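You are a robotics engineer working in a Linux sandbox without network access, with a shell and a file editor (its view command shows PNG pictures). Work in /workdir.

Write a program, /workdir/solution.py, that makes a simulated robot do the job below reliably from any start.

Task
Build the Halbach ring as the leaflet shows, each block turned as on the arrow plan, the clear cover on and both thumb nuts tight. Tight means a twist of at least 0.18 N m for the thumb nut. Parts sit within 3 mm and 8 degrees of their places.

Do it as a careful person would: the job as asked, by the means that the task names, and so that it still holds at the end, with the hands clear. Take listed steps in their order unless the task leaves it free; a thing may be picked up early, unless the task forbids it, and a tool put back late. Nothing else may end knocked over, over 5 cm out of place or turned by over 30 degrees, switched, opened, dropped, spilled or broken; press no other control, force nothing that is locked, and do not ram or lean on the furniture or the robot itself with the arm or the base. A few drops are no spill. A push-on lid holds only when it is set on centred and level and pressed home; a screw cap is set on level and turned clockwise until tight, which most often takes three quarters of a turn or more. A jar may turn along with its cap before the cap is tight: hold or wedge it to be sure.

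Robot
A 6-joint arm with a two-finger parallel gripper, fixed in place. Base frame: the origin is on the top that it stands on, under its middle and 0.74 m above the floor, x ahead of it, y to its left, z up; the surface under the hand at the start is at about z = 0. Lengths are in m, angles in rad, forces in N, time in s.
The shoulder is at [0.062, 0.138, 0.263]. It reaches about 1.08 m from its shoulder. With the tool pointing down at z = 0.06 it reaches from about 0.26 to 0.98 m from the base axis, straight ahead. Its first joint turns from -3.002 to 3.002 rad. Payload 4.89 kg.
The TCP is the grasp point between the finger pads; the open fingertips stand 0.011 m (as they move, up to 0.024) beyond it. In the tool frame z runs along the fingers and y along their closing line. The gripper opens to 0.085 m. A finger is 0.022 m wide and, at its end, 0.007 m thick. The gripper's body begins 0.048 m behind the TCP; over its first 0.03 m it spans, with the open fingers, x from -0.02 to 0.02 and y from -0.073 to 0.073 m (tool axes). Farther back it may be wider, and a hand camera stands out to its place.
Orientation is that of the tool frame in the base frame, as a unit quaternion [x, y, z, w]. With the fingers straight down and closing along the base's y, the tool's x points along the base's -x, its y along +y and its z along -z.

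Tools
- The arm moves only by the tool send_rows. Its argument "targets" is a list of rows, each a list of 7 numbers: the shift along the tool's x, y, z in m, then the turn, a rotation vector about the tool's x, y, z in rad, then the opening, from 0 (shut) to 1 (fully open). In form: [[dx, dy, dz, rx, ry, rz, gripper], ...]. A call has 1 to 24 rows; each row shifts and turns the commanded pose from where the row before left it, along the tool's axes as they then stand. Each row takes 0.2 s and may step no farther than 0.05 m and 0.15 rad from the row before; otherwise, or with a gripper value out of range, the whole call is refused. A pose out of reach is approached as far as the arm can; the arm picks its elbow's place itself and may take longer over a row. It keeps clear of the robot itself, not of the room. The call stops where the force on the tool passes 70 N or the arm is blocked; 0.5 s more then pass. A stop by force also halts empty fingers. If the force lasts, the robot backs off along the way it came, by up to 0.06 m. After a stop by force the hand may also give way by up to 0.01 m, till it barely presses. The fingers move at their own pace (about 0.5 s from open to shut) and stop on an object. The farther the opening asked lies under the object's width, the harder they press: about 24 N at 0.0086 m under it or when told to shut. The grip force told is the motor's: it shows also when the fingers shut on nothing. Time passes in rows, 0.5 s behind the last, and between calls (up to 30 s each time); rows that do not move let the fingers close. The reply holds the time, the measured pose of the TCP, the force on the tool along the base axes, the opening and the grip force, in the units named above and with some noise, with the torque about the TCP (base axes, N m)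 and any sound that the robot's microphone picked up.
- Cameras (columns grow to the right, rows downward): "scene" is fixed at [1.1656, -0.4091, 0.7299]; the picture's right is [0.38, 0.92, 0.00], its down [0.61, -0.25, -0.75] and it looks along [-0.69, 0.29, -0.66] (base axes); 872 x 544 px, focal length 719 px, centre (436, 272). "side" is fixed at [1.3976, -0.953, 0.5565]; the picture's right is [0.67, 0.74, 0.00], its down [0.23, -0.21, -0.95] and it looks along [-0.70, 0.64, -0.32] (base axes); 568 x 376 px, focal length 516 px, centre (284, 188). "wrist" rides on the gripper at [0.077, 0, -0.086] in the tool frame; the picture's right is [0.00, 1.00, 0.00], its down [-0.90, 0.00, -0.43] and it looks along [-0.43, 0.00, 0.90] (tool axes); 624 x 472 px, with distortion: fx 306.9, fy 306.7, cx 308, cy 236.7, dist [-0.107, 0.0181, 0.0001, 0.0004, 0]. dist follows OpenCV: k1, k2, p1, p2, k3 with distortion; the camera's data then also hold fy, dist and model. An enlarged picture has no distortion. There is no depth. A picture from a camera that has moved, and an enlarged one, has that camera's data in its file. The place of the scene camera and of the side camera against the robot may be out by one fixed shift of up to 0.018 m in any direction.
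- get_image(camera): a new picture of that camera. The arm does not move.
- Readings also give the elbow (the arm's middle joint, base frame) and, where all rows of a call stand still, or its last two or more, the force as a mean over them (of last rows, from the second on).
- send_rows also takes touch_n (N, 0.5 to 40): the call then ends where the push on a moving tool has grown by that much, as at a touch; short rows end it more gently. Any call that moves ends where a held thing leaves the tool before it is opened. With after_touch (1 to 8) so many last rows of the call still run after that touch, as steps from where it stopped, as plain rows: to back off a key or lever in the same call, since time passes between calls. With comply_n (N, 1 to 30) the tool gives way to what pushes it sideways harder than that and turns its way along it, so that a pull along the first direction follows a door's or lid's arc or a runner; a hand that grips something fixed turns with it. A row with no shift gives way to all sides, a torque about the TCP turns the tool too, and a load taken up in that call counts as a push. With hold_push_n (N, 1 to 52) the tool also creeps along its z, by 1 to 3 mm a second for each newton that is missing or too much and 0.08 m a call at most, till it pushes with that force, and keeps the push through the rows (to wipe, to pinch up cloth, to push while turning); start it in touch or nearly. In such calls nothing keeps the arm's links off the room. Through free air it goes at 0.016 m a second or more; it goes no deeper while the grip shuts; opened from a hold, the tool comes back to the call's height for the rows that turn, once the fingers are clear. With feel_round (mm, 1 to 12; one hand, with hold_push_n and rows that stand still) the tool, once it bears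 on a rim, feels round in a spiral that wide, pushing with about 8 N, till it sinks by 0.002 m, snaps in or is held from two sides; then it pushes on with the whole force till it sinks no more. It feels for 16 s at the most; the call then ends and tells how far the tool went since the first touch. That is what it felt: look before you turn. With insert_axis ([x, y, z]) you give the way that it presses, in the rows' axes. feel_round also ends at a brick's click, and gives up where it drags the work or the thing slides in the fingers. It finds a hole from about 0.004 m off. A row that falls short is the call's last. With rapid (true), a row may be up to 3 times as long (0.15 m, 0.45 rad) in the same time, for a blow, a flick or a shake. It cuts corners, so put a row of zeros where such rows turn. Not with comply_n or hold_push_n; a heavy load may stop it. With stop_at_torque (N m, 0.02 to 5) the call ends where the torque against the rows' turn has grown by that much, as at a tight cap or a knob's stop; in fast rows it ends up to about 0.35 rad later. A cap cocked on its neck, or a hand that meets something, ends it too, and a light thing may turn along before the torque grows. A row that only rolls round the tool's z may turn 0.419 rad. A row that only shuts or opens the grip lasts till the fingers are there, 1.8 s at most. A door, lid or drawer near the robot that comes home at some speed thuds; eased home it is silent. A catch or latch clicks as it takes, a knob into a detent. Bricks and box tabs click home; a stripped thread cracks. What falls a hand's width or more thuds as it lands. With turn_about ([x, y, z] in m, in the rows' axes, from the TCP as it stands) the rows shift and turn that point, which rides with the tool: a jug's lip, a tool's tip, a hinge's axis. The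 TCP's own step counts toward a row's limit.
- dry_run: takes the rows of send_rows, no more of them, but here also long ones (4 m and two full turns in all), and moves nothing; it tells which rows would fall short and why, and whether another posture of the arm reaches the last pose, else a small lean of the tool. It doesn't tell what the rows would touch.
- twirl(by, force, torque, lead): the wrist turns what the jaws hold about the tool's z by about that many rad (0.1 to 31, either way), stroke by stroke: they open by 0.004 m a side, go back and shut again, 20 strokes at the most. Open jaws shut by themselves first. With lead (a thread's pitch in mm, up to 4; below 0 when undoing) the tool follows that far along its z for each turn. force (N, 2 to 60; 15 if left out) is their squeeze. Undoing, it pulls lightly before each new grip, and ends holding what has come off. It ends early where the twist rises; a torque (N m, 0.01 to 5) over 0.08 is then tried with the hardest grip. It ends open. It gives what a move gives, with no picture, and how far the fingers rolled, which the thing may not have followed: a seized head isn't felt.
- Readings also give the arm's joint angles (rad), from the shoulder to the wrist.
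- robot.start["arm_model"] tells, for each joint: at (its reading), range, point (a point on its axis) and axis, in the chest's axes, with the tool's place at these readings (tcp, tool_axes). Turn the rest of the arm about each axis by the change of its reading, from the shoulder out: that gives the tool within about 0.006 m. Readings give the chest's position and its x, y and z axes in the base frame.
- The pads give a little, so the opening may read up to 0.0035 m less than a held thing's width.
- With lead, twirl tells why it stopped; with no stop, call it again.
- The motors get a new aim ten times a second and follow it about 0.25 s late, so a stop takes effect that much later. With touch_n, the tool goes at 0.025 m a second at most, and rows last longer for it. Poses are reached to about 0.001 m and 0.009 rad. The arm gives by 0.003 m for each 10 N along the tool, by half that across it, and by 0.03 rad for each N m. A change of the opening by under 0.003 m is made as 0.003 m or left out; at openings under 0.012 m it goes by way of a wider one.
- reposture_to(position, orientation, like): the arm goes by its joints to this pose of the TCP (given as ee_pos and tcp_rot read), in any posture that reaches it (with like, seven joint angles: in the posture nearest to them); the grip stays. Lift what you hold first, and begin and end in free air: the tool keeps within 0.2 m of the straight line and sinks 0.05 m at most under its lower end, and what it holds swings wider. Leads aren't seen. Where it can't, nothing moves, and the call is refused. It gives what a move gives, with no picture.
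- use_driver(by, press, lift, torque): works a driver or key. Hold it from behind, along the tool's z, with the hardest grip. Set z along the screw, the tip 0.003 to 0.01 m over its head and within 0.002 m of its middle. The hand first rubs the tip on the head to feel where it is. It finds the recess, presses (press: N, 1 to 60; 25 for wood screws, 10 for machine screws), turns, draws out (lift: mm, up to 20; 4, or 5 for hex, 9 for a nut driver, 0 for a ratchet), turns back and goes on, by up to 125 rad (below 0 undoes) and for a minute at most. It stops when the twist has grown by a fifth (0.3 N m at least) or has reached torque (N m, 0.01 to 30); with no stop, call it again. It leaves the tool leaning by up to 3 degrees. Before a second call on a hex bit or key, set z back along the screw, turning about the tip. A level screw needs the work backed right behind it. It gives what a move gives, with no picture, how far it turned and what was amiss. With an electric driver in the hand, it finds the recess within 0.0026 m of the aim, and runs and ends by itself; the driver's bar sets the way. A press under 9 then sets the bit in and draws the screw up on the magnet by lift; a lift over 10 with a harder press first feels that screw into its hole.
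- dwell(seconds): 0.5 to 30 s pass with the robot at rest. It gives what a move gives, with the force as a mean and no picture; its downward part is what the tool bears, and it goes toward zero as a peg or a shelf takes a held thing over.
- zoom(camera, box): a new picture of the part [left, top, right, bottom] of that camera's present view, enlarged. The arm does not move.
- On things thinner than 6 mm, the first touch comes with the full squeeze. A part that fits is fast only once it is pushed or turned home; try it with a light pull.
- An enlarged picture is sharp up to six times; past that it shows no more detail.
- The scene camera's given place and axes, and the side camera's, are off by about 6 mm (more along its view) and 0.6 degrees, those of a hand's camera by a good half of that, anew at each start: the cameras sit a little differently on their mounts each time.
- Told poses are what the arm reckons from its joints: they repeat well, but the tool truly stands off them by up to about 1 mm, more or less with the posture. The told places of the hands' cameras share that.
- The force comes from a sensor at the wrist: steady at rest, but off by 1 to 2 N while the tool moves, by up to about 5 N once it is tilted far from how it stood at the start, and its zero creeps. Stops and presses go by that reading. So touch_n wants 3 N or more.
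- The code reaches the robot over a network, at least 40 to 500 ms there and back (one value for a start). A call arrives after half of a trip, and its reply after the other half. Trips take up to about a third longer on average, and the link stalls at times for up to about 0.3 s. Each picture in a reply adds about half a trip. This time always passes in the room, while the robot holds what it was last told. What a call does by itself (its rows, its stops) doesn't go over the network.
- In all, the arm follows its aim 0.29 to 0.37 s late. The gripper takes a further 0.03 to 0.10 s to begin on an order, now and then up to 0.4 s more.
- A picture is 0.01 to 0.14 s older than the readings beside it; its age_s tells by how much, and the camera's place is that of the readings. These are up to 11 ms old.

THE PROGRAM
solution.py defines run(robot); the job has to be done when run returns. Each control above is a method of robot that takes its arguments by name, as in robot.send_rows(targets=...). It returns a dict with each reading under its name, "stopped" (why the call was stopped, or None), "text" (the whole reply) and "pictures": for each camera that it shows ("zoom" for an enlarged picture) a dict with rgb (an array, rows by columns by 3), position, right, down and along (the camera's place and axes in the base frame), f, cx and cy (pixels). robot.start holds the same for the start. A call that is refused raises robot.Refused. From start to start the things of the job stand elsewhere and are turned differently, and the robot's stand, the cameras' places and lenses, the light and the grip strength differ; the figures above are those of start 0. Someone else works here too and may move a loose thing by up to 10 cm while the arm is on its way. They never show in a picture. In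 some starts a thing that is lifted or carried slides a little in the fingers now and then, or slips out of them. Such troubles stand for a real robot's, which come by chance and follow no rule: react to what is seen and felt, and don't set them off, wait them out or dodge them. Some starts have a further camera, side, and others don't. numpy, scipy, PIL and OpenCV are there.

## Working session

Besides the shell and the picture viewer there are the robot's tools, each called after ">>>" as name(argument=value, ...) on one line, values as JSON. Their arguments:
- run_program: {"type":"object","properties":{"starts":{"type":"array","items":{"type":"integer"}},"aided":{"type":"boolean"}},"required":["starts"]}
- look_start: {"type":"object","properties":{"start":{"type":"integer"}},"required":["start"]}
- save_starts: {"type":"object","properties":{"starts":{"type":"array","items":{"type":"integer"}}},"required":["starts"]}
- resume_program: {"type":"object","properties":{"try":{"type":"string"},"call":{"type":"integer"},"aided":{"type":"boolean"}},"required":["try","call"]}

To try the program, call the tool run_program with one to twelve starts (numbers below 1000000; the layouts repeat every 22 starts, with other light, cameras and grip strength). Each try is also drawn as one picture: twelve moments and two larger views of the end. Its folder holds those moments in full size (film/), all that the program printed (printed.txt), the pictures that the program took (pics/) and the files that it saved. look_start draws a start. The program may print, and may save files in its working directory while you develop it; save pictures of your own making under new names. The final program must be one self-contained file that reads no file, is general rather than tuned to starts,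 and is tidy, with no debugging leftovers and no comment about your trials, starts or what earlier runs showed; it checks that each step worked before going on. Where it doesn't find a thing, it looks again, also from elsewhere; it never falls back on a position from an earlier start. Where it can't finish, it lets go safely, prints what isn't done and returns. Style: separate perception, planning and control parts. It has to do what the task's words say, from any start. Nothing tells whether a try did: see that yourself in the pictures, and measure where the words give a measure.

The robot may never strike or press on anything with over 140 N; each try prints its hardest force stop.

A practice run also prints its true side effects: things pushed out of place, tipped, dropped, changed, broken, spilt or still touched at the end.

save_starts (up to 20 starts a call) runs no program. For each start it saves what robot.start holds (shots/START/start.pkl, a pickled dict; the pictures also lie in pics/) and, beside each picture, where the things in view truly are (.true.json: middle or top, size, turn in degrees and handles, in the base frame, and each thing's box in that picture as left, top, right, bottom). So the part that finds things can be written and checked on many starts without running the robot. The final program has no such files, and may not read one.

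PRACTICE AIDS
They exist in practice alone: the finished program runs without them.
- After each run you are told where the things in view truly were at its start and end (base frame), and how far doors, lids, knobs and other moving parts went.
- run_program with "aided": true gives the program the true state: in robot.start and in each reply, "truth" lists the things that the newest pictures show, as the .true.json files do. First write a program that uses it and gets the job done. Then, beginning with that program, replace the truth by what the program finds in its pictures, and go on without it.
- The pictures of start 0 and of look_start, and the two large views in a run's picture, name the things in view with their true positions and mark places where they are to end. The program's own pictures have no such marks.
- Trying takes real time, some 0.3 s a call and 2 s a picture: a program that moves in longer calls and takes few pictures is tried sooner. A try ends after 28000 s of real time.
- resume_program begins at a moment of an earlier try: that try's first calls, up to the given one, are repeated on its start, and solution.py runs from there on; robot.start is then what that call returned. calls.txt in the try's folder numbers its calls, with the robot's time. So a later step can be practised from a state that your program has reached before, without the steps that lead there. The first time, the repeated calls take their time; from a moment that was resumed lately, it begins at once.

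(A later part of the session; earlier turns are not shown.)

>>> run_program(starts=[57,58,59,60,61,62,63,66,67,68,69,70], aided=true)

```text
start 57: the program ran to its end; ended at 511 s after 389 calls; force stops 0; side effects: none; picture: runs/029_start57/film.png
truly, at the start (base frame, m): ring base middle [0.433, -0.252, 0.029], turned 31.0 degrees; arrow block middle [0.544, -0.117, 0.016], turned 14.0 degrees; arrow block middle [0.241, -0.044, 0.016], turned 81.0 degrees; arrow block middle [0.516, -0.068, 0.016], turned -90.0 degrees; arrow block middle [0.497, 0.056, 0.016], turned -75.0 degrees; arrow block middle [0.335, 0.035, 0.016], turned 118.0 degrees; arrow block middle [0.36, 0.083, 0.016], turned -67.0 degrees; arrow block middle [0.574, -0.038, 0.016], turned -75.0 degrees; arrow block middle [0.248, -0.107, 0.016], turned 95.0 degrees; clear cover middle [0.758, -0.408, 0.014], turned -57.0 degrees; thumb nut middle [0.508, -0.414, 0.008], turned -105.0 degrees; thumb nut middle [0.68, -0.135, 0.008], turned 125.0 degrees
truly, at the end (base frame, m): ring base middle [0.433, -0.251, 0.029], turned 31.0 degrees; arrow block middle [0.414, -0.297, 0.03], turned -59.0 degrees; arrow block middle [0.476, -0.214, 0.03], turned -149.0 degrees; arrow block middle [0.374, -0.228, 0.03], turned 121.0 degrees; arrow block middle [0.482, -0.257, 0.03], turned 120.0 degrees; arrow block middle [0.38, -0.271, 0.03], turned -150.0 degrees; arrow block middle [0.399, -0.194, 0.03], turned 31.0 degrees; arrow block middle [0.442, -0.188, 0.03], turned -59.0 degrees; arrow block middle [0.457, -0.291, 0.03], turned 31.0 degrees; clear cover middle [0.428, -0.243, 0.06], turned -149.0 degrees; thumb nut middle [0.508, -0.195, 0.059], turned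 -53.0 degrees; thumb nut middle [0.347, -0.29, 0.059], turned 154.0 degrees
1x The ring is built and both nuts are tight.
JUDGE blocks ok 8/8 worst [1. 1.] cover [0.6] nuts [(1.1, 0.059), (0.9, 0.059)]

start 58: the program ran to its end; ended at 504 s after 386 calls; force stops 0; side effects: none; picture: runs/029_start58/film.png
truly, at the start (base frame, m): ring base middle [0.497, -0.334, 0.029], turned 1.0 degrees; arrow block middle [0.682, -0.316, 0.016], turned 119.0 degrees; arrow block middle [0.666, -0.242, 0.016], turned -143.0 degrees; arrow block middle [0.792, -0.058, 0.016], turned 98.0 degrees; arrow block middle [0.468, -0.165, 0.016], turned -177.0 degrees; arrow block middle [0.91, -0.16, 0.016], turned -75.0 degrees; arrow block middle [0.772, -0.274, 0.016], turned 176.0 degrees; arrow block middle [0.34, -0.243, 0.016], turned -62.0 degrees; arrow block middle [0.82, -0.299, 0.016], turned 89.0 degrees; clear cover middle [0.224, -0.228, 0.014], turned -94.0 degrees; thumb nut middle [0.065, -0.299, 0.008], turned 125.0 degrees; thumb nut middle [0.446, -0.117, 0.008], turned -148.0 degrees
truly, at the end (base frame, m): ring base middle [0.497, -0.334, 0.029], turned 1.0 degrees; arrow block middle [0.457, -0.285, 0.03], turned 91.0 degrees; arrow block middle [0.535, -0.283, 0.03], turned -89.0 degrees; arrow block middle [0.496, -0.269, 0.03], turned 1.0 degrees; arrow block middle [0.553, -0.323, 0.03], turned -179.0 degrees; arrow block middle [0.44, -0.326, 0.03], turned -179.0 degrees; arrow block middle [0.538, -0.363, 0.03], turned 91.0 degrees; arrow block middle [0.459, -0.365, 0.03], turned -89.0 degrees; arrow block middle [0.498, -0.38, 0.03], turned 2.0 degrees; clear cover middle [0.497, -0.324, 0.06], turned 1.0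 degrees; thumb nut middle [0.591, -0.322, 0.059], turned -169.0 degrees; thumb nut middle [0.403, -0.327, 0.059], turned 171.0 degrees; arrow plan middle [0.677, -0.561, 0.133], turned -179.0 degrees; leaflet middle [0.269, -0.57, 0.133], turned 179.0 degrees
1x the block slipped out of the fingers. | 1x The ring is built and both nuts are tight.
JUDGE blocks ok 8/8 worst [1.3 1. ] cover [0.2] nuts [(0.4, 0.059), (1.4, 0.059)]

start 59: the program ran to its end; ended at 592 s after 396 calls; force stops 0; side effects: none; picture: runs/029_start59/film.png
truly, at the start (base frame, m): ring base middle [0.509, -0.277, 0.029], turned 176.0 degrees; arrow block middle [0.726, -0.212, 0.016], turned 42.0 degrees; arrow block middle [0.802, -0.374, 0.016], turned -87.0 degrees; arrow block middle [0.687, -0.285, 0.016], turned -23.0 degrees; arrow block middle [0.582, -0.075, 0.016], turned 176.0 degrees; arrow block middle [0.629, 0.004, 0.016], turned -144.0 degrees; arrow block middle [0.792, -0.305, 0.016], turned -157.0 degrees; arrow block middle [0.712, -0.095, 0.016], turned -159.0 degrees; arrow block middle [0.442, -0.049, 0.016], turned -27.0 degrees; clear cover middle [0.276, -0.28, 0.014], turned -92.0 degrees; thumb nut middle [0.352, -0.097, 0.008], turned -170.0 degrees; thumb nut middle [0.165, -0.244, 0.008], turned 50.0 degrees; leaflet middle [0.306, -0.524, 0.133], turned -179.0 degrees; arrow plan middle [0.726, -0.507, 0.133], turned 177.0 degrees
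truly, at the end (base frame, m): ring base middle [0.508, -0.277, 0.029], turned 176.0 degrees; arrow block middle [0.451, -0.283, 0.03], turned -5.0 degrees; arrow block middle [0.544, -0.329, 0.03], turned -95.0 degrees; arrow block middle [0.563, -0.291, 0.03], turned -4.0 degrees; arrow block middle [0.503, -0.343, 0.03], turned 176.0 degrees; arrow block middle [0.55, -0.251, 0.03], turned 85.0 degrees; arrow block middle [0.512, -0.231, 0.03], turned 176.0 degrees; arrow block middle [0.465, -0.323, 0.03], turned 85.0 degrees; arrow block middle [0.471, -0.244, 0.03], turned -94.0 degrees; clear cover middle [0.507, -0.287, 0.06], turned -4.0 degrees; thumb nut middle [0.414, -0.279, 0.059], turned -43.0 degrees; thumb nut middle [0.601, -0.294, 0.059], turned 146.0 degrees; arrow plan middle [0.726, -0.507, 0.133], turned 177.0 degrees; leaflet middle [0.306, -0.524, 0.133], turned -179.0 degrees
1x the block slipped out of the fingers. | 1x The ring is built and both nuts are tight.
JUDGE blocks ok 8/8 worst [0.9 1. ] cover [0.3] nuts [(1.5, 0.059), (0.5, 0.059)]

start 60: the program ran to its end; ended at 553 s after 412 calls; force stops 0; side effects: none; picture: runs/029_start60/film.png
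truly, at the start (base frame, m): ring base middle [0.54, 0.082, 0.029], turned -138.0 degrees; arrow block middle [0.67, 0.232, 0.016], turned -64.0 degrees; arrow block middle [0.571, 0.265, 0.016], turned 123.0 degrees; arrow block middle [0.765, 0.203, 0.016], turned 30.0 degrees; arrow block middle [0.402, 0.271, 0.016], turned 89.0 degrees; arrow block middle [0.797, 0.419, 0.016], turned -148.0 degrees; arrow block middle [0.543, 0.317, 0.016], turned 145.0 degrees; arrow block middle [0.762, 0.351, 0.016], turned -157.0 degrees; arrow block middle [0.378, 0.313, 0.016], turned 66.0 degrees; clear cover middle [0.335, -0.054, 0.014], turned -47.0 degrees; thumb nut middle [0.335, 0.116, 0.008], turned 114.0 degrees; thumb nut middle [0.319, -0.261, 0.008], turned -62.0 degrees
truly, at the end (base frame, m): ring base middle [0.54, 0.082, 0.029], turned -138.0 degrees; arrow block middle [0.603, 0.071, 0.03], turned -48.0 degrees; arrow block middle [0.55, 0.13, 0.03], turned 132.0 degrees; arrow block middle [0.491, 0.077, 0.03], turned -48.0 degrees; arrow block middle [0.506, 0.037, 0.03], turned 42.0 degrees; arrow block middle [0.584, 0.033, 0.03], turned -138.0 degrees; arrow block middle [0.544, 0.019, 0.03], turned 132.0 degrees; arrow block middle [0.509, 0.117, 0.03], turned -138.0 degrees; arrow block middle [0.589, 0.112, 0.03], turned 42.0 degrees; clear cover middle [0.547, 0.074, 0.06], turned 42.0 degrees; thumb nut middle [0.477, 0.012, 0.059], turned 93.0 degrees; thumb nut middle [0.617, 0.138, 0.059], turned -12.0 degrees; arrow plan middle [0.834, 0.078, 0.133], turned -135.0 degrees; leaflet middle [0.597, -0.222, 0.133], turned -135.0 degrees
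2x the block slipped out of the fingers. | 1x The ring is built and both nuts are tight.
JUDGE blocks ok 8/8 worst [0.9 0. ] cover [0.6] nuts [(0.4, 0.059), (0.7, 0.059)]

start 61: the program ran to its end; ended at 1698 s after 1079 calls; force stops 0; side effects: none; picture: runs/029_start61/film.png
truly, at the start (base frame, m): ring base middle [0.485, -0.281, 0.029], turned -175.0 degrees; arrow block middle [0.511, -0.095, 0.016], turned 5.0 degrees; arrow block middle [0.363, -0.133, 0.016], turned -62.0 degrees; arrow block middle [0.764, -0.287, 0.016], turned -43.0 degrees; arrow block middle [0.734, -0.225, 0.016], turned -40.0 degrees; arrow block middle [0.665, -0.366, 0.016], turned 155.0 degrees; arrow block middle [0.69, -0.209, 0.016], turned 1.0 degrees; arrow block middle [0.608, -0.104, 0.016], turned -10.0 degrees; arrow block middle [0.705, -0.108, 0.016], turned 1.0 degrees; clear cover middle [0.237, -0.253, 0.014], turned -84.0 degrees; thumb nut middle [0.238, -0.407, 0.008], turned 118.0 degrees; thumb nut middle [0.017, -0.325, 0.008], turned 54.0 degrees; arrow plan middle [0.758, -0.526, 0.133], turned 176.0 degrees
truly, at the end (base frame, m): ring base middle [0.485, -0.281, 0.029], turned -175.0 degrees; arrow block middle [0.541, -0.285, 0.03], turned 5.0 degrees; arrow block middle [0.442, -0.256, 0.03], turned -84.0 degrees; arrow block middle [0.491, -0.347, 0.03], turned -175.0 degrees; arrow block middle [0.616, -0.183, 0.01], turned 175.0 degrees; arrow block middle [0.481, -0.235, 0.03], turned -175.0 degrees; arrow block middle [0.529, -0.327, 0.03], turned -84.0 degrees; arrow block middle [0.521, -0.248, 0.03], turned 96.0 degrees; arrow block middle [0.45, -0.334, 0.03], turned 95.0 degrees; clear cover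 middle [0.237, -0.253, 0.014], turned -84.0 degrees; thumb nut middle [0.238, -0.407, 0.008], turned 118.0 degrees; thumb nut middle [0.017, -0.325, 0.008], turned 54.0 degrees; arrow plan middle [0.758, -0.526, 0.133], turned 176.0 degrees
3x the block slipped out of the fingers. | 13x the fingers touched something before they were round the block. | 1x Giving up: Trouble('the fingers touched something before they were round the block'). | 1x Not done: 1 block(s), 1 cover(s), 2 nut(s) still to be fitted.
JUDGE blocks ok 7/8 worst [116.2  80. ] cover [255.9] nuts [(195.0, 0.008), (379.6, 0.008)]

start 62: the program ran to its end; ended at 515 s after 395 calls; force stops 0; side effects: none; picture: runs/029_start62/film.png
truly, at the start (base frame, m): ring base middle [0.426, -0.318, 0.029], turned -86.0 degrees; arrow block middle [0.708, -0.172, 0.016], turned 15.0 degrees; arrow block middle [0.864, -0.319, 0.016], turned -160.0 degrees; arrow block middle [0.62, -0.236, 0.016], turned -111.0 degrees; arrow block middle [0.678, -0.104, 0.016], turned -81.0 degrees; arrow block middle [0.795, -0.41, 0.016], turned 52.0 degrees; arrow block middle [0.693, -0.358, 0.016], turned 67.0 degrees; arrow block middle [0.658, -0.297, 0.016], turned -39.0 degrees; arrow block middle [0.59, -0.304, 0.016], turned -116.0 degrees; clear cover middle [0.194, -0.338, 0.014], turned -92.0 degrees; thumb nut middle [0.082, -0.25, 0.008], turned 16.0 degrees; thumb nut middle [0.356, -0.081, 0.008], turned -78.0 degrees; leaflet middle [0.264, -0.571, 0.133], turned -178.0 degrees; arrow plan middle [0.663, -0.553, 0.133], turned 179.0 degrees
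truly, at the end (base frame, m): ring base middle [0.425, -0.318, 0.029], turned -86.0 degrees; arrow block middle [0.398, -0.359, 0.03], turned 4.0 degrees; arrow block middle [0.432, -0.261, 0.03], turned 94.0 degrees; arrow block middle [0.492, -0.314, 0.03], turned -86.0 degrees; arrow block middle [0.478, -0.354, 0.03], turned -176.0 degrees; arrow block middle [0.393, -0.28, 0.03], turned -176.0 degrees; arrow block middle [0.439, -0.373, 0.03], turned 93.0 degrees; arrow block middle [0.379, -0.32, 0.03], turned -86.0 degrees; arrow block middle [0.472, -0.275, 0.03], turned 4.0 degrees; clear cover middle [0.435, -0.317, 0.06], turned -86.0 degrees; thumb nut middle [0.442, -0.411, 0.059], turned 12.0 degrees; thumb nut middle [0.429, -0.223, 0.059], turned 139.0 degrees; leaflet middle [0.264, -0.571, 0.133], turned -178.0 degrees; arrow plan middle [0.663, -0.553, 0.133], turned 179.0 degrees
1x the block has slid too far in the fingers. | 1x the fingers closed to 0.033 m, which is not the cover's width. | 1x The ring is built and both nuts are tight.
JUDGE blocks ok 8/8 worst [1.3 1. ] cover [0.3] nuts [(0.5, 0.059), (0.8, 0.059)]

start 63: the program ran to its end; ended at 541 s after 380 calls; force stops 0; side effects: none; picture: runs/029_start63/film.png
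truly, at the start (base frame, m): ring base middle [0.445, 0.056, 0.029], turned -135.0 degrees; arrow block middle [0.671, 0.127, 0.016], turned -79.0 degrees; arrow block middle [0.426, 0.248, 0.016], turned -76.0 degrees; arrow block middle [0.693, 0.249, 0.016], turned 119.0 degrees; arrow block middle [0.59, 0.005, 0.016], turned 76.0 degrees; arrow block middle [0.493, 0.365, 0.016], turned -88.0 degrees; arrow block middle [0.591, 0.335, 0.016], turned -84.0 degrees; arrow block middle [0.554, -0.068, 0.016], turned -131.0 degrees; arrow block middle [0.598, 0.175, 0.016], turned 54.0 degrees; clear cover middle [0.289, -0.176, 0.014], turned -38.0 degrees; thumb nut middle [0.299, 0.16, 0.008], turned 170.0 degrees; thumb nut middle [0.251, 0.085, 0.008], turned 125.0 degrees; arrow plan middle [0.822, 0.057, 0.133], turned -138.0 degrees
truly, at the end (base frame, m): ring base middle [0.445, 0.057, 0.029], turned -135.0 degrees; arrow block middle [0.508, 0.05, 0.03], turned -45.0 degrees; arrow block middle [0.413, 0.089, 0.03], turned -135.0 degrees; arrow block middle [0.452, 0.106, 0.03], turned 135.0 degrees; arrow block middle [0.412, 0.01, 0.03], turned 45.0 degrees; arrow block middle [0.396, 0.049, 0.03], turned -45.0 degrees; arrow block middle [0.452, -0.006, 0.03], turned 135.0 degrees; arrow block middle [0.491, 0.01, 0.03], turned -135.0 degrees; arrow block middle [0.492, 0.089, 0.03], turned 45.0 degrees; clear cover middle [0.452, 0.05, 0.06], turned 45.0 degrees; thumb nut middle [0.519, 0.116, 0.059], turned -148.0 degrees; thumb nut middle [0.385, -0.016, 0.059], turned 165.0 degrees; leaflet middle [0.519, -0.281, 0.133], turned -136.0 degrees
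1x the block has slid too far in the fingers. | 1x The ring is built and both nuts are tight.
JUDGE blocks ok 8/8 worst [0.9 0. ] cover [0.1] nuts [(0.6, 0.059), (0.8, 0.059)]

start 66: the program ran to its end; ended at 516 s after 388 calls; force stops 0; side effects: none; picture: runs/029_start66/film.png
truly, at the start (base frame, m): ring base middle [0.508, -0.068, 0.029], turned -2.0 degrees; arrow block middle [0.268, -0.042, 0.016], turned 6.0 degrees; arrow block middle [0.343, -0.048, 0.016], turned 134.0 degrees; arrow block middle [0.587, -0.218, 0.016], turned 119.0 degrees; arrow block middle [0.153, -0.29, 0.016], turned 95.0 degrees; arrow block middle [0.208, -0.176, 0.016], turned -148.0 degrees; arrow block middle [0.357, -0.246, 0.016], turned 81.0 degrees; arrow block middle [0.334, 0.022, 0.016], turned -94.0 degrees; arrow block middle [0.359, -0.127, 0.016], turned 66.0 degrees; clear cover middle [0.73, -0.045, 0.014], turned 90.0 degrees; thumb nut middle [0.844, -0.018, 0.008], turned 150.0 degrees; thumb nut middle [0.595, -0.277, 0.008], turned -162.0 degrees
truly, at the end (base frame, m): ring base middle [0.508, -0.068, 0.029], turned -2.0 degrees; arrow block middle [0.511, -0.001, 0.03], turned -2.0 degrees; arrow block middle [0.452, -0.056, 0.03], turned 178.0 degrees; arrow block middle [0.546, -0.099, 0.03], turned 88.0 degrees; arrow block middle [0.549, -0.02, 0.03], turned -92.0 degrees; arrow block middle [0.564, -0.06, 0.03], turned 178.0 degrees; arrow block middle [0.506, -0.113, 0.03], turned -2.0 degrees; arrow block middle [0.467, -0.095, 0.03], turned -92.0 degrees; arrow block middle [0.47, -0.016, 0.03], turned 88.0 degrees; clear cover middle [0.508, -0.057, 0.06], turned -2.0 degrees; thumb nut middle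 [0.602, -0.061, 0.059], turned 126.0 degrees; thumb nut middle [0.414, -0.054, 0.059], turned 15.0 degrees; leaflet middle [0.684, 0.199, 0.133], turned -5.0 degrees; arrow plan middle [0.276, 0.2, 0.133], turned 0.0 degrees
1x The ring is built and both nuts are tight.
JUDGE blocks ok 8/8 worst [1.3 0. ] cover [1.1] nuts [(0.4, 0.059), (0.8, 0.059)]

start 67: the program ran to its end; ended at 639 s after 386 calls; force stops 0; side effects: none; picture: runs/029_start67/film.png
truly, at the start (base frame, m): ring base middle [0.202, 0.403, 0.029], turned 77.0 degrees; arrow block middle [0.345, 0.641, 0.016], turned 85.0 degrees; arrow block middle [0.252, 0.719, 0.016], turned 19.0 degrees; arrow block middle [0.201, 0.605, 0.016], turned -77.0 degrees; arrow block middle [0.367, 0.346, 0.016], turned 108.0 degrees; arrow block middle [0.316, 0.563, 0.016], turned -174.0 degrees; arrow block middle [0.272, 0.617, 0.016], turned -9.0 degrees; arrow block middle [-0.008, 0.527, 0.016], turned 101.0 degrees; arrow block middle [0.429, 0.36, 0.016], turned 6.0 degrees; clear cover middle [0.343, 0.094, 0.014], turned 81.0 degrees; thumb nut middle [0.223, 0.131, 0.008], turned -171.0 degrees; thumb nut middle [0.209, -0.109, 0.008], turned 143.0 degrees; leaflet middle [0.579, 0.165, 0.133], turned -90.0 degrees; arrow plan middle [0.535, 0.587, 0.133], turned -80.0 degrees
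truly, at the end (base frame, m): ring base middle [0.202, 0.403, 0.029], turned 77.0 degrees; arrow block middle [0.247, 0.392, 0.03], turned 77.0 degrees; arrow block middle [0.18, 0.351, 0.03], turned -103.0 degrees; arrow block middle [0.205, 0.46, 0.03], turned -103.0 degrees; arrow block middle [0.24, 0.434, 0.03], turned 167.0 degrees; arrow block middle [0.145, 0.376, 0.03], turned 167.0 degrees; arrow block middle [0.138, 0.418, 0.03], turned 76.0 degrees; arrow block middle [0.163, 0.454, 0.03], turned -14.0 degrees; arrow block middle [0.222, 0.358, 0.03], turned -13.0 degrees; clear cover middle [0.193, 0.405, 0.06], turned 77.0 degrees; thumb nut middle [0.171, 0.314, 0.059], turned 24.0 degrees; thumb nut middle [0.214, 0.497, 0.059], turned -85.0 degrees; arrow plan middle [0.535, 0.587, 0.133], turned -80.0 degrees
1x The ring is built and both nuts are tight.
JUDGE blocks ok 8/8 worst [1.3 1. ] cover [0.8] nuts [(0.4, 0.059), (0.6, 0.059)]

start 68: the program ran to its end; ended at 490 s after 413 calls; force stops 0; side effects: none; picture: runs/029_start68/film.png
truly, at the start (base frame, m): ring base middle [0.27, -0.504, 0.029], turned -90.0 degrees; arrow block middle [-0.001, -0.368, 0.016], turned -85.0 degrees; arrow block middle [0.18, -0.126, 0.016], turned 51.0 degrees; arrow block middle [0.232, -0.263, 0.016], turned 136.0 degrees; arrow block middle [0.346, -0.311, 0.016], turned -17.0 degrees; arrow block middle [0.076, -0.468, 0.016], turned 164.0 degrees; arrow block middle [0.366, -0.246, 0.016], turned 61.0 degrees; arrow block middle [0.081, -0.29, 0.016], turned 76.0 degrees; arrow block middle [0.233, -0.191, 0.016], turned 170.0 degrees; clear cover middle [0.209, -0.779, 0.014], turned 3.0 degrees; thumb nut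 middle [0.115, -0.658, 0.008], turned 124.0 degrees; thumb nut middle [0.085, -0.516, 0.008], turned -86.0 degrees
truly, at the end (base frame, m): ring base middle [0.269, -0.504, 0.029], turned -90.0 degrees; arrow block middle [0.223, -0.504, 0.03], turned -90.0 degrees; arrow block middle [0.279, -0.56, 0.03], turned 90.0 degrees; arrow block middle [0.24, -0.544, 0.03], turned 0.0 degrees; arrow block middle [0.319, -0.464, 0.03], turned 0.0 degrees; arrow block middle [0.24, -0.465, 0.03], turned -180.0 degrees; arrow block middle [0.279, -0.448, 0.03], turned 90.0 degrees; arrow block middle [0.319, -0.544, 0.03], turned -180.0 degrees; arrow block middle [0.336, -0.504, 0.03], turned -90.0 degrees; clear cover middle [0.279, -0.504, 0.06], turned 90.0 degrees; thumb nut middle [0.279, -0.598, 0.059], turned 120.0 degrees; thumb nut middle [0.279, -0.41, 0.059], turned -79.0 degrees; leaflet middle [0.503, -0.69, 0.133], turned -92.0 degrees
1x The ring is built and both nuts are tight.
JUDGE blocks ok 8/8 worst [1. 0.] cover [0.0] nuts [(0.0, 0.059), (0.0, 0.059)]

start 69: the program ran to its end; ended at 651 s after 438 calls; force stops 0; side effects: none; picture: runs/029_start69/film.png
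truly, at the start (base frame, m): ring base middle [0.436, 0.228, 0.029], turned 117.0 degrees; arrow block middle [0.707, 0.205, 0.016], turned -26.0 degrees; arrow block middle [0.581, 0.319, 0.016], turned -23.0 degrees; arrow block middle [0.672, 0.282, 0.016], turned -15.0 degrees; arrow block middle [0.537, 0.539, 0.016], turned -97.0 degrees; arrow block middle [0.71, 0.348, 0.016], turned 119.0 degrees; arrow block middle [0.613, 0.054, 0.016], turned 99.0 degrees; arrow block middle [0.758, 0.188, 0.016], turned 95.0 degrees; arrow block middle [0.789, 0.42, 0.016], turned -124.0 degrees; clear cover middle [0.337, -0.078, 0.014], turned -45.0 degrees; thumb nut middle [0.29, -0.212, 0.008], turned 109.0 degrees; thumb nut middle [0.237, 0.086, 0.008], turned 89.0 degrees
truly, at the end (base frame, m): ring base middle [0.435, 0.228, 0.029], turned 117.0 degrees; arrow block middle [0.451, 0.173, 0.03], turned -63.0 degrees; arrow block middle [0.373, 0.241, 0.03], turned 27.0 degrees; arrow block middle [0.48, 0.206, 0.03], turned 27.0 degrees; arrow block middle [0.408, 0.17, 0.03], turned -153.0 degrees; arrow block middle [0.444, 0.277, 0.03], turned -153.0 degrees; arrow block middle [0.377, 0.198, 0.03], turned 117.0 degrees; arrow block middle [0.476, 0.249, 0.03], turned 118.0 degrees; arrow block middle [0.401, 0.273, 0.03], turned -63.0 degrees; clear cover middle [0.427, 0.223, 0.06], turned -63.0 degrees; thumb nut middle [0.469, 0.14, 0.059], turned -131.0 degrees; thumb nut middle [0.384, 0.307, 0.059], turned -157.0 degrees; arrow plan middle [0.831, 0.068, 0.133], turned -139.0 degrees; leaflet middle [0.55, -0.244, 0.133], turned -133.0 degrees
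2x the block has slid too far in the fingers. | 1x the block slipped out of the fingers. | 1x The ring is built and both nuts are tight.
JUDGE blocks ok 8/8 worst [0.8 1. ] cover [1.0] nuts [(0.4, 0.059), (0.6, 0.059)]

start 70: the program ran to its end; ended at 569 s after 371 calls; force stops 0; side effects: none; picture: runs/029_start70/film.png
truly, at the start (base frame, m): ring base middle [0.511, 0.13, 0.029], turned -141.0 degrees; arrow block middle [0.692, 0.32, 0.016], turned -151.0 degrees; arrow block middle [0.628, 0.336, 0.016], turned 166.0 degrees; arrow block middle [0.459, 0.316, 0.016], turned 93.0 degrees; arrow block middle [0.679, 0.26, 0.016], turned -171.0 degrees; arrow block middle [0.473, 0.395, 0.016], turned -127.0 degrees; arrow block middle [0.758, 0.368, 0.016], turned 163.0 degrees; arrow block middle [0.403, 0.013, 0.016], turned -177.0 degrees; arrow block middle [0.718, 0.409, 0.016], turned 103.0 degrees; clear cover middle [0.349, -0.093, 0.014], turned -43.0 degrees; thumb nut middle [0.211, -0.135, 0.008], turned -92.0 degrees; thumb nut middle [0.337, 0.187, 0.008], turned 31.0 degrees
truly, at the end (base frame, m): ring base middle [0.511, 0.13, 0.029], turned -141.0 degrees; arrow block middle [0.511, 0.066, 0.03], turned 129.0 degrees; arrow block middle [0.474, 0.086, 0.03], turned 39.0 degrees; arrow block middle [0.56, 0.157, 0.03], turned 39.0 degrees; arrow block middle [0.482, 0.165, 0.03], turned -141.0 degrees; arrow block middle [0.522, 0.178, 0.03], turned 129.0 degrees; arrow block middle [0.462, 0.128, 0.03], turned -51.0 degrees; arrow block middle [0.552, 0.079, 0.03], turned -141.0 degrees; arrow block middle [0.573, 0.116, 0.03], turned -51.0 degrees; clear cover middle [0.518, 0.122, 0.06],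 turned 39.0 degrees; thumb nut middle [0.59, 0.181, 0.059], turned -19.0 degrees; thumb nut middle [0.444, 0.063, 0.059], turned 139.0 degrees; arrow plan middle [0.872, 0.119, 0.133], turned -155.0 degrees
1x the fingers closed to 0.010 m, which is not the block's width. | 1x The ring is built and both nuts are tight.
JUDGE blocks ok 8/8 worst [1.1 0. ] cover [0.7] nuts [(0.5, 0.059), (0.3, 0.059)]
```

```bash
cd /workdir; grep -n "PRINT\|set_down\|choose_grasp\|measure_loose" runs/029_start61/log.txt | sed 's/  */ /g' | cut -c1-230 | sed -n '30,130p'
```

```text
313:187 264 22 > set_down (([0.0 0.0 10.0 y0.0 t90.0] 1))
324:198 273 24 measure_loose block[728.3 -282.1 10.0 y165.0 t90.0] [729.5 -282.5 10.0 y165.0 t90.0] -> (block[728.3 -281.9 10.1 y160.8 t90.0] 0.8214)
325:198 273 24 set_down -> block[728.3 -281.9 10.1 y160.8 t90.0]
326:199 273 24 choose_grasp block[728.3 -281.9 10.1 y160.8 t90.0] -> (grasp[717.4 -279.0 24.6 y165.2 t138.7]SHIFT[0.0 0.0 16.0 y0.0 t0.0] n7)
331:202 278 26 measure_loose block[728.2 -281.8 10.0 y165.0 t90.0] [728.3 -281.9 10.1 y160.8 t90.0] -> (block[728.1 -282.0 10.1 y117.3 t90.0] 0.9167)
332:203 278 27 choose_grasp block[728.1 -282.0 10.1 y117.3 t90.0] -> (grasp[717.1 -279.1 24.6 y-14.8 t138.7]SHIFT[0.0 0.0 16.0 y0.0 t0.0] n27)
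338:207 288 27 measure_loose block[728.5 -282.2 10.0 y165.0 t90.0] [728.1 -282.0 10.1 y117.3 t90.0] -> (block[728.3 -281.8 10.1 y66.7 t90.0] 0.8333)
339:208 288 28 choose_grasp block[728.3 -281.8 10.1 y66.7 t90.0] -> (grasp[717.3 -278.9 24.6 y-14.8 t138.7]SHIFT[0.0 0.0 16.0 y0.0 t0.0] n5)
343:211 296 28 > set_down (([0.0 0.0 16.0 y0.0 t0.0] 0))
355:223 310 29 measure_loose block[732.9 -277.6 16.0 y-135.0 t0.0] [728.2 -281.8 16.0 y-135.0 t0.0] -> (block[730.6 -280.1 15.9 y-135.4 t0.0] 0.9405)
356:223 310 29 set_down -> block[730.6 -280.1 15.9 y-135.4 t0.0]
357:224 310 29 choose_grasp block[730.6 -280.1 15.9 y-135.4 t0.0] -> (grasp[730.6 -280.1 43.1 y44.6 t180.0] n9)
362:227 315 29 measure_loose block[730.4 -280.2 16.0 y-137.9 t0.0] [730.6 -280.1 15.9 y-135.4 t0.0] -> (block[730.6 -280.3 16.0 y-135.5 t0.1] 1)
363:228 315 29 choose_grasp block[730.6 -280.3 16.0 y-135.5 t0.1] -> (grasp[730.6 -280.2 43.3 y44.5 t179.9] ([730.7 -280.2 118.3 y44.5 t179.9]))
368:233 324 29 PRINT Setback: the block slipped out of the fingers.
376:237 326 30 choose_grasp block[634.5 -341.6 16.0 y162.1 t0.0] -> (grasp[634.5 -341.6 43.3 y72.1 t180.0] n4)
381:240 329 31 measure_loose block[635.8 -342.1 10.0 y-17.9 t90.0] [634.5 -341.6 16.0 y162.1 t0.0] -> (block[634.4 -342.2 10.0 y-107.6 t90.0] 0.7857)
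382:241 329 31 choose_grasp block[634.4 -342.2 10.0 y-107.6 t90.0] -> (grasp[638.2 -343.5 30.3 y-17.7 t180.0]SHIFT[0.0 0.0 10.0 y0.0 t90.0] n12)
387:244 335 32 measure_loose block[634.4 -341.8 10.0 y162.1 t90.0] [634.4 -342.2 10.0 y-107.6 t90.0] -> (block[634.5 -341.7 10.1 y166.9 t90.0] 0.7976)
388:245 335 33 choose_grasp block[634.5 -341.7 10.1 y166.9 t90.0] -> (grasp[645.3 -345.2 24.6 y-17.6 t138.7]SHIFT[0.0 0.0 16.0 y0.0 t0.0] n9)
393:248 340 33 measure_loose block[635.2 -342.2 10.0 y162.1 t90.0] [634.5 -341.7 10.1 y166.9 t90.0] -> (block[635.3 -341.9 10.1 y126.3 t90.0] 0.9643)
394:249 340 34 choose_grasp block[635.3 -341.9 10.1 y126.3 t90.0] -> (grasp[646.1 -345.3 24.6 y-17.7 t138.7]SHIFT[0.0 0.0 16.0 y0.0 t0.0] n13)
398:252 347 34 > set_down (([0.0 0.0 16.0 y0.0 t0.0] 0))
409:263 358 35 measure_loose block[686.3 -341.6 16.0 y-162.1 t0.0] [685.4 -341.9 16.0 y-165.0 t0.0] -> (block[685.9 -341.6 16.1 y-164.6 t0.1] 0.9881)
410:263 358 35 set_down -> block[685.9 -341.6 16.1 y-164.6 t0.1]
411:264 358 35 choose_grasp block[685.9 -341.6 16.1 y-164.6 t0.1] -> (grasp[685.9 -341.6 43.3 y15.4 t179.9] n8)
416:267 363 35 measure_loose block[686.8 -341.0 16.0 y-167.9 t0.0] [685.9 -341.6 16.1 y-164.6 t0.1] -> (block[686.8 -341.4 16.1 y-164.7 t0.1] 0.9524)
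417:268 363 35 choose_grasp block[686.8 -341.4 16.1 y-164.7 t0.1] -> (grasp[686.8 -341.4 43.4 y15.3 t179.9] ([686.7 -341.4 118.4 y15.3 t179.9]))
441:284 386 36 choose_grasp block[615.6 -183.1 10.0 y-92.9 t90.0] -> (grasp[614.8 -198.5 24.5 y87.1 t138.7]SHIFT[0.0 0.0 16.0 y0.0 t0.0] n8)
446:287 390 36 measure_loose block[617.0 -181.8 10.0 y-95.7 t90.0] [615.6 -183.1 10.0 y-92.9 t90.0] -> (block[616.2 -182.6 10.0 y-90.9 t90.0] 0.8333)
447:288 390 37 choose_grasp block[616.2 -182.6 10.0 y-90.9 t90.0] -> (grasp[615.0 -197.9 27.5 y85.3 t138.7]SHIFT[0.0 0.0 16.0 y0.0 t0.0] n5)
450:290 396 37 PRINT Setback: the fingers touched something before they were round the block.
460:297 402 38 choose_grasp block[617.1 -184.1 10.0 y-95.7 t90.0] -> (grasp[615.6 -199.3 27.5 y84.3 t138.7]SHIFT[0.0 0.0 16.0 y0.0 t0.0] n9)
465:300 406 39 measure_loose block[617.2 -182.2 10.0 y-95.7 t90.0] [617.1 -184.1 10.0 y-95.7 t90.0] -> (block[616.4 -183.1 10.0 y-78.1 t90.0] 0.8571)
466:301 406 39 choose_grasp block[616.4 -183.1 10.0 y-78.1 t90.0] -> (grasp[615.1 -198.4 27.5 y85.3 t138.7]SHIFT[0.0 0.0 16.0 y0.0 t0.0] n5)
469:303 412 39 PRINT Setback: the fingers touched something before they were round the block.
535:361 501 51 choose_grasp block[616.2 -182.7 16.0 y-94.3 t0.0] -> (grasp[616.2 -182.7 43.3 y175.7 t180.0] n9)
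540:364 506 54 measure_loose block[611.9 -183.1 24.0 y85.7 t90.0] [616.2 -182.7 16.0 y-94.3 t0.0] -> (block[616.5 -182.6 10.0 y4.9 t90.0] 0.8214)
541:365 506 54 choose_grasp block[616.5 -182.6 10.0 y4.9 t90.0] -> (grasp[615.6 -193.9 24.5 y-94.8 t138.7]SHIFT[0.0 0.0 16.0 y0.0 t0.0] n15)
546:368 514 56 measure_loose block[616.5 -183.7 10.0 y-94.3 t90.0] [616.5 -182.6 10.0 y4.9 t90.0] -> (block[616.5 -183.2 10.0 y48.6 t90.0] 0.9167)
547:369 514 56 choose_grasp block[616.5 -183.2 10.0 y48.6 t90.0] -> (grasp[615.5 -194.5 24.5 y-94.7 t138.7]SHIFT[0.0 0.0 16.0 y0.0 t0.0] n5)
550:371 520 56 PRINT Setback: the fingers touched something before they were round the block.
617:430 614 71 choose_grasp block[616.0 -183.1 16.0 y-97.2 t0.0] -> (grasp[616.0 -183.1 43.3 y172.8 t180.0] n9)
622:433 619 73 measure_loose block[611.6 -182.7 24.0 y84.3 t90.0] [616.0 -183.1 16.0 y-97.2 t0.0] -> (block[616.5 -182.6 10.0 y14.2 t90.0] 0.7857)
623:434 619 74 choose_grasp block[616.5 -182.6 10.0 y14.2 t90.0] -> (grasp[615.5 -193.9 24.5 y-94.8 t138.7]SHIFT[0.0 0.0 16.0 y0.0 t0.0] n15)
628:437 627 75 measure_loose block[616.1 -183.3 10.0 y-94.3 t90.0] [616.5 -182.6 10.0 y14.2 t90.0] -> (block[616.3 -183.3 10.0 y44.1 t90.0] 0.9167)
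629:438 627 75 choose_grasp block[616.3 -183.3 10.0 y44.1 t90.0] -> (grasp[615.4 -194.7 24.5 y-94.7 t138.7]SHIFT[0.0 0.0 16.0 y0.0 t0.0] n5)
632:440 634 75 PRINT Setback: the fingers touched something before they were round the block.
698:498 727 89 choose_grasp block[616.0 -183.2 16.0 y-94.3 t0.0] -> (grasp[616.0 -183.2 43.3 y175.7 t180.0] n9)
703:501 731 91 measure_loose block[611.0 -183.0 24.0 y87.1 t90.0] [616.0 -183.2 16.0 y-94.3 t0.0] -> (block[616.3 -182.9 10.0 y10.5 t90.0] 0.8036)
704:502 731 92 choose_grasp block[616.3 -182.9 10.0 y10.5 t90.0] -> (grasp[615.4 -194.2 24.5 y-94.7 t138.7]SHIFT[0.0 0.0 16.0 y0.0 t0.0] n15)
709:505 739 93 measure_loose block[616.5 -182.1 10.0 y-94.3 t90.0] [616.3 -182.9 10.0 y10.5 t90.0] -> (block[616.5 -182.9 10.3 y-66.8 t90.0] 0.9167)
710:506 739 93 choose_grasp block[616.5 -182.9 10.3 y-66.8 t90.0] -> (grasp[615.6 -194.2 24.8 y-94.7 t138.7]SHIFT[0.0 0.0 16.0 y0.0 t0.0] n5)
713:508 745 93 PRINT Setback: the fingers touched something before they were round the block.
780:567 841 106 choose_grasp block[616.1 -182.9 16.0 y-95.7 t0.0] -> (grasp[616.1 -182.9 43.3 y174.3 t180.0] n11)
785:570 845 109 measure_loose block[611.5 -182.9 24.0 y85.7 t90.0] [616.1 -182.9 16.0 y-95.7 t0.0] -> (block[616.4 -183.0 10.0 y7.3 t90.0] 0.8036)
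786:571 845 109 choose_grasp block[616.4 -183.0 10.0 y7.3 t90.0] -> (grasp[615.4 -194.3 24.5 y-94.7 t138.7]SHIFT[0.0 0.0 16.0 y0.0 t0.0] n15)
791:574 853 110 measure_loose block[616.3 -181.9 10.0 y-94.3 t90.0] [616.4 -183.0 10.0 y7.3 t90.0] -> (block[616.1 -183.3 10.0 y57.8 t90.0] 0.9286)
792:575 853 111 choose_grasp block[616.1 -183.3 10.0 y57.8 t90.0] -> (grasp[615.2 -194.6 24.5 y-94.7 t138.7]SHIFT[0.0 0.0 16.0 y0.0 t0.0] n5)
795:577 859 111 PRINT Setback: the fingers touched something before they were round the block.
862:636 957 127 choose_grasp block[615.7 -183.8 16.0 y-95.7 t0.0] -> (grasp[615.7 -183.8 43.3 y174.3 t180.0] n9)
867:639 961 129 measure_loose block[611.0 -183.6 24.0 y84.3 t90.0] [615.7 -183.8 16.0 y-95.7 t0.0] -> (block[616.2 -183.2 10.0 y7.2 t90.0] 0.7857)
868:640 961 130 choose_grasp block[616.2 -183.2 10.0 y7.2 t90.0] -> (grasp[617.5 -167.9 24.5 y-94.7 t138.7]SHIFT[0.0 0.0 16.0 y0.0 t0.0] n15)
873:643 970 130 measure_loose block[616.7 -183.1 10.0 y-95.7 t90.0] [616.2 -183.2 10.0 y7.2 t90.0] -> (block[616.9 -182.3 10.0 y-86.0 t90.0] 0.8393)
874:644 970 131 choose_grasp block[616.9 -182.3 10.0 y-86.0 t90.0] -> (grasp[615.8 -193.6 24.5 y-95.4 t138.7]SHIFT[0.0 0.0 16.0 y0.0 t0.0] n15)
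879:647 976 132 measure_loose block[617.1 -183.6 10.0 y-97.2 t90.0] [616.9 -182.3 10.0 y-86.0 t90.0] -> (block[616.5 -183.1 10.1 y-87.3 t90.0] 0.9167)
880:648 976 132 choose_grasp block[616.5 -183.1 10.1 y-87.3 t90.0] -> (grasp[615.6 -194.4 24.6 y-94.7 t138.7]SHIFT[0.0 0.0 16.0 y0.0 t0.0] n5)
883:650 983 132 PRINT Setback: the fingers touched something before they were round the block.
949:708 1078 147 choose_grasp block[616.2 -183.7 16.0 y-94.3 t0.0] -> (grasp[616.2 -183.7 43.3 y175.7 t180.0] n9)
954:711 1082 148 measure_loose block[616.4 -182.9 10.0 y85.7 t90.0] [616.2 -183.7 16.0 y-94.3 t0.0] -> (block[616.1 -182.9 10.0 y-12.4 t90.0] 0.7857)
955:712 1082 148 choose_grasp block[616.1 -182.9 10.0 y-12.4 t90.0] -> (grasp[615.2 -194.2 24.5 y-94.7 t138.7]SHIFT[0.0 0.0 16.0 y0.0 t0.0] n15)
960:715 1089 150 measure_loose block[616.5 -183.0 10.0 y-95.7 t90.0] [616.1 -182.9 10.0 y-12.4 t90.0] -> (block[616.3 -182.7 10.2 y-63.0 t90.0] 0.9286)
961:716 1089 150 choose_grasp block[616.3 -182.7 10.2 y-63.0 t90.0] -> (grasp[615.4 -194.0 24.7 y-94.7 t138.7]SHIFT[0.0 0.0 16.0 y0.0 t0.0] ([611.2 -243.5 105.0 y-94.7 t138.8] [611.2 -243.5 105.0 y-94.7 t138.8] [611.3 -243.3 81.1 
964:718 1095 150 PRINT Setback: the fingers touched something before they were round the block.
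1030:776 1190 164 choose_grasp block[616.0 -183.8 16.0 y-94.3 t0.0] -> (grasp[616.0 -183.8 43.3 y175.7 t180.0] n9)
1035:779 1194 167 measure_loose block[611.0 -182.9 24.0 y87.1 t90.0] [616.0 -183.8 16.0 y-94.3 t0.0] -> (block[616.5 -182.9 10.0 y-0.6 t90.0] 0.7679)
1036:780 1194 167 choose_grasp block[616.5 -182.9 10.0 y-0.6 t90.0] -> (grasp[617.7 -167.6 24.5 y-94.8 t138.7]SHIFT[0.0 0.0 16.0 y0.0 t0.0] n15)
1041:783 1203 168 measure_loose block[616.7 -182.9 10.0 y-94.3 t90.0] [616.5 -182.9 10.0 y-0.6 t90.0] -> (block[616.7 -183.9 10.0 y32.7 t90.0] 0.75)
1042:784 1203 168 choose_grasp block[616.7 -183.9 10.0 y32.7 t90.0] -> (grasp[615.8 -195.2 24.5 y-94.8 t138.7]SHIFT[0.0 0.0 16.0 y0.0 t0.0] n15)
1047:787 1209 170 measure_loose block[615.9 -182.9 10.0 y-92.9 t90.0] [616.7 -183.9 10.0 y32.7 t90.0] -> (block[616.5 -182.8 10.2 y-91.5 t90.0] 0.9167)
1048:788 1209 170 choose_grasp block[616.5 -182.8 10.2 y-91.5 t90.0] -> (grasp[615.6 -194.2 24.7 y-94.7 t138.7]SHIFT[0.0 0.0 16.0 y0.0 t0.0] n5)
1051:790 1216 170 PRINT Setback: the fingers touched something before they were round the block.
1118:849 1312 186 choose_grasp block[616.0 -182.7 16.0 y-94.3 t0.0] -> (grasp[616.0 -182.7 43.3 y175.7 t180.0] n9)
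1123:852 1317 187 measure_loose block[616.2 -182.7 10.0 y85.7 t90.0] [616.0 -182.7 16.0 y-94.3 t0.0] -> (block[616.2 -182.8 10.0 y-0.6 t90.0] 0.7679)
1124:853 1317 188 choose_grasp block[616.2 -182.8 10.0 y-0.6 t90.0] -> (grasp[617.5 -167.5 24.5 y-94.7 t138.7]SHIFT[0.0 0.0 16.0 y0.0 t0.0] n15)
1129:856 1324 189 measure_loose block[616.7 -183.0 10.0 y-95.7 t90.0] [616.2 -182.8 10.0 y-0.6 t90.0] -> (block[616.5 -183.7 10.1 y51.3 t90.0] 0.75)
1130:857 1324 190 choose_grasp block[616.5 -183.7 10.1 y51.3 t90.0] -> (grasp[615.6 -195.0 24.6 y-94.7 t138.7]SHIFT[0.0 0.0 16.0 y0.0 t0.0] n15)
1135:860 1330 191 measure_loose block[616.6 -181.6 10.0 y-94.3 t90.0] [616.5 -183.7 10.1 y51.3 t90.0] -> (block[616.5 -182.9 10.1 y-125.3 t90.0] 0.9167)
1136:861 1330 192 choose_grasp block[616.5 -182.9 10.1 y-125.3 t90.0] -> (grasp[615.5 -194.2 24.6 y-94.7 t138.7]SHIFT[0.0 0.0 16.0 y0.0 t0.0] n5)
1139:863 1337 192 PRINT Setback: the fingers touched something before they were round the block.
1205:921 1432 210 choose_grasp block[615.7 -183.8 16.0 y-92.9 t0.0] -> (grasp[615.7 -183.8 43.3 y177.1 t180.0] n9)
1210:924 1436 213 measure_loose block[611.1 -183.7 24.0 y84.3 t90.0] [615.7 -183.8 16.0 y-92.9 t0.0] -> (block[616.1 -183.2 10.0 y17.6 t90.0] 0.75)
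1211:925 1436 214 choose_grasp block[616.1 -183.2 10.0 y17.6 t90.0] -> (grasp[615.2 -194.5 24.5 y-94.7 t138.7]SHIFT[0.0 0.0 16.0 y0.0 t0.0] n14)
1216:928 1446 216 measure_loose block[616.6 -181.8 10.0 y-94.3 t90.0] [616.1 -183.2 10.0 y17.6 t90.0] -> (block[616.5 -183.2 10.1 y-48.4 t90.0] 0.9167)
1217:929 1446 216 choose_grasp block[616.5 -183.2 10.1 y-48.4 t90.0] -> (grasp[615.6 -194.5 24.6 y-94.6 t138.7]SHIFT[0.0 0.0 16.0 y0.0 t0.0] n5)
1220:931 1452 216 PRINT Setback: the fingers touched something before they were round the block.
1286:989 1548 236 choose_grasp block[615.9 -183.5 16.0 y-94.3 t0.0] -> (grasp[615.9 -183.5 43.3 y175.7 t180.0] n9)
1291:992 1552 238 measure_loose block[616.2 -184.2 10.0 y-94.3 t90.0] [615.9 -183.5 16.0 y-94.3 t0.0] -> (block[616.2 -183.2 10.0 y3.9 t90.0] 0.7679)
1292:993 1552 238 choose_grasp block[616.2 -183.2 10.0 y3.9 t90.0] -> (grasp[615.2 -194.5 24.5 y-94.7 t138.7]SHIFT[0.0 0.0 16.0 y0.0 t0.0] n15)
1297:996 1560 240 measure_loose block[616.4 -183.4 10.0 y-94.3 t90.0] [616.2 -183.2 10.0 y3.9 t90.0] -> (block[616.2 -183.0 10.1 y18.4 t90.0] 0.9167)
1298:997 1560 241 choose_grasp block[616.2 -183.0 10.1 y18.4 t90.0] -> (grasp[615.3 -194.3 24.6 y-94.7 t138.7]SHIFT[0.0 0.0 16.0 y0.0 t0.0] n5)
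```

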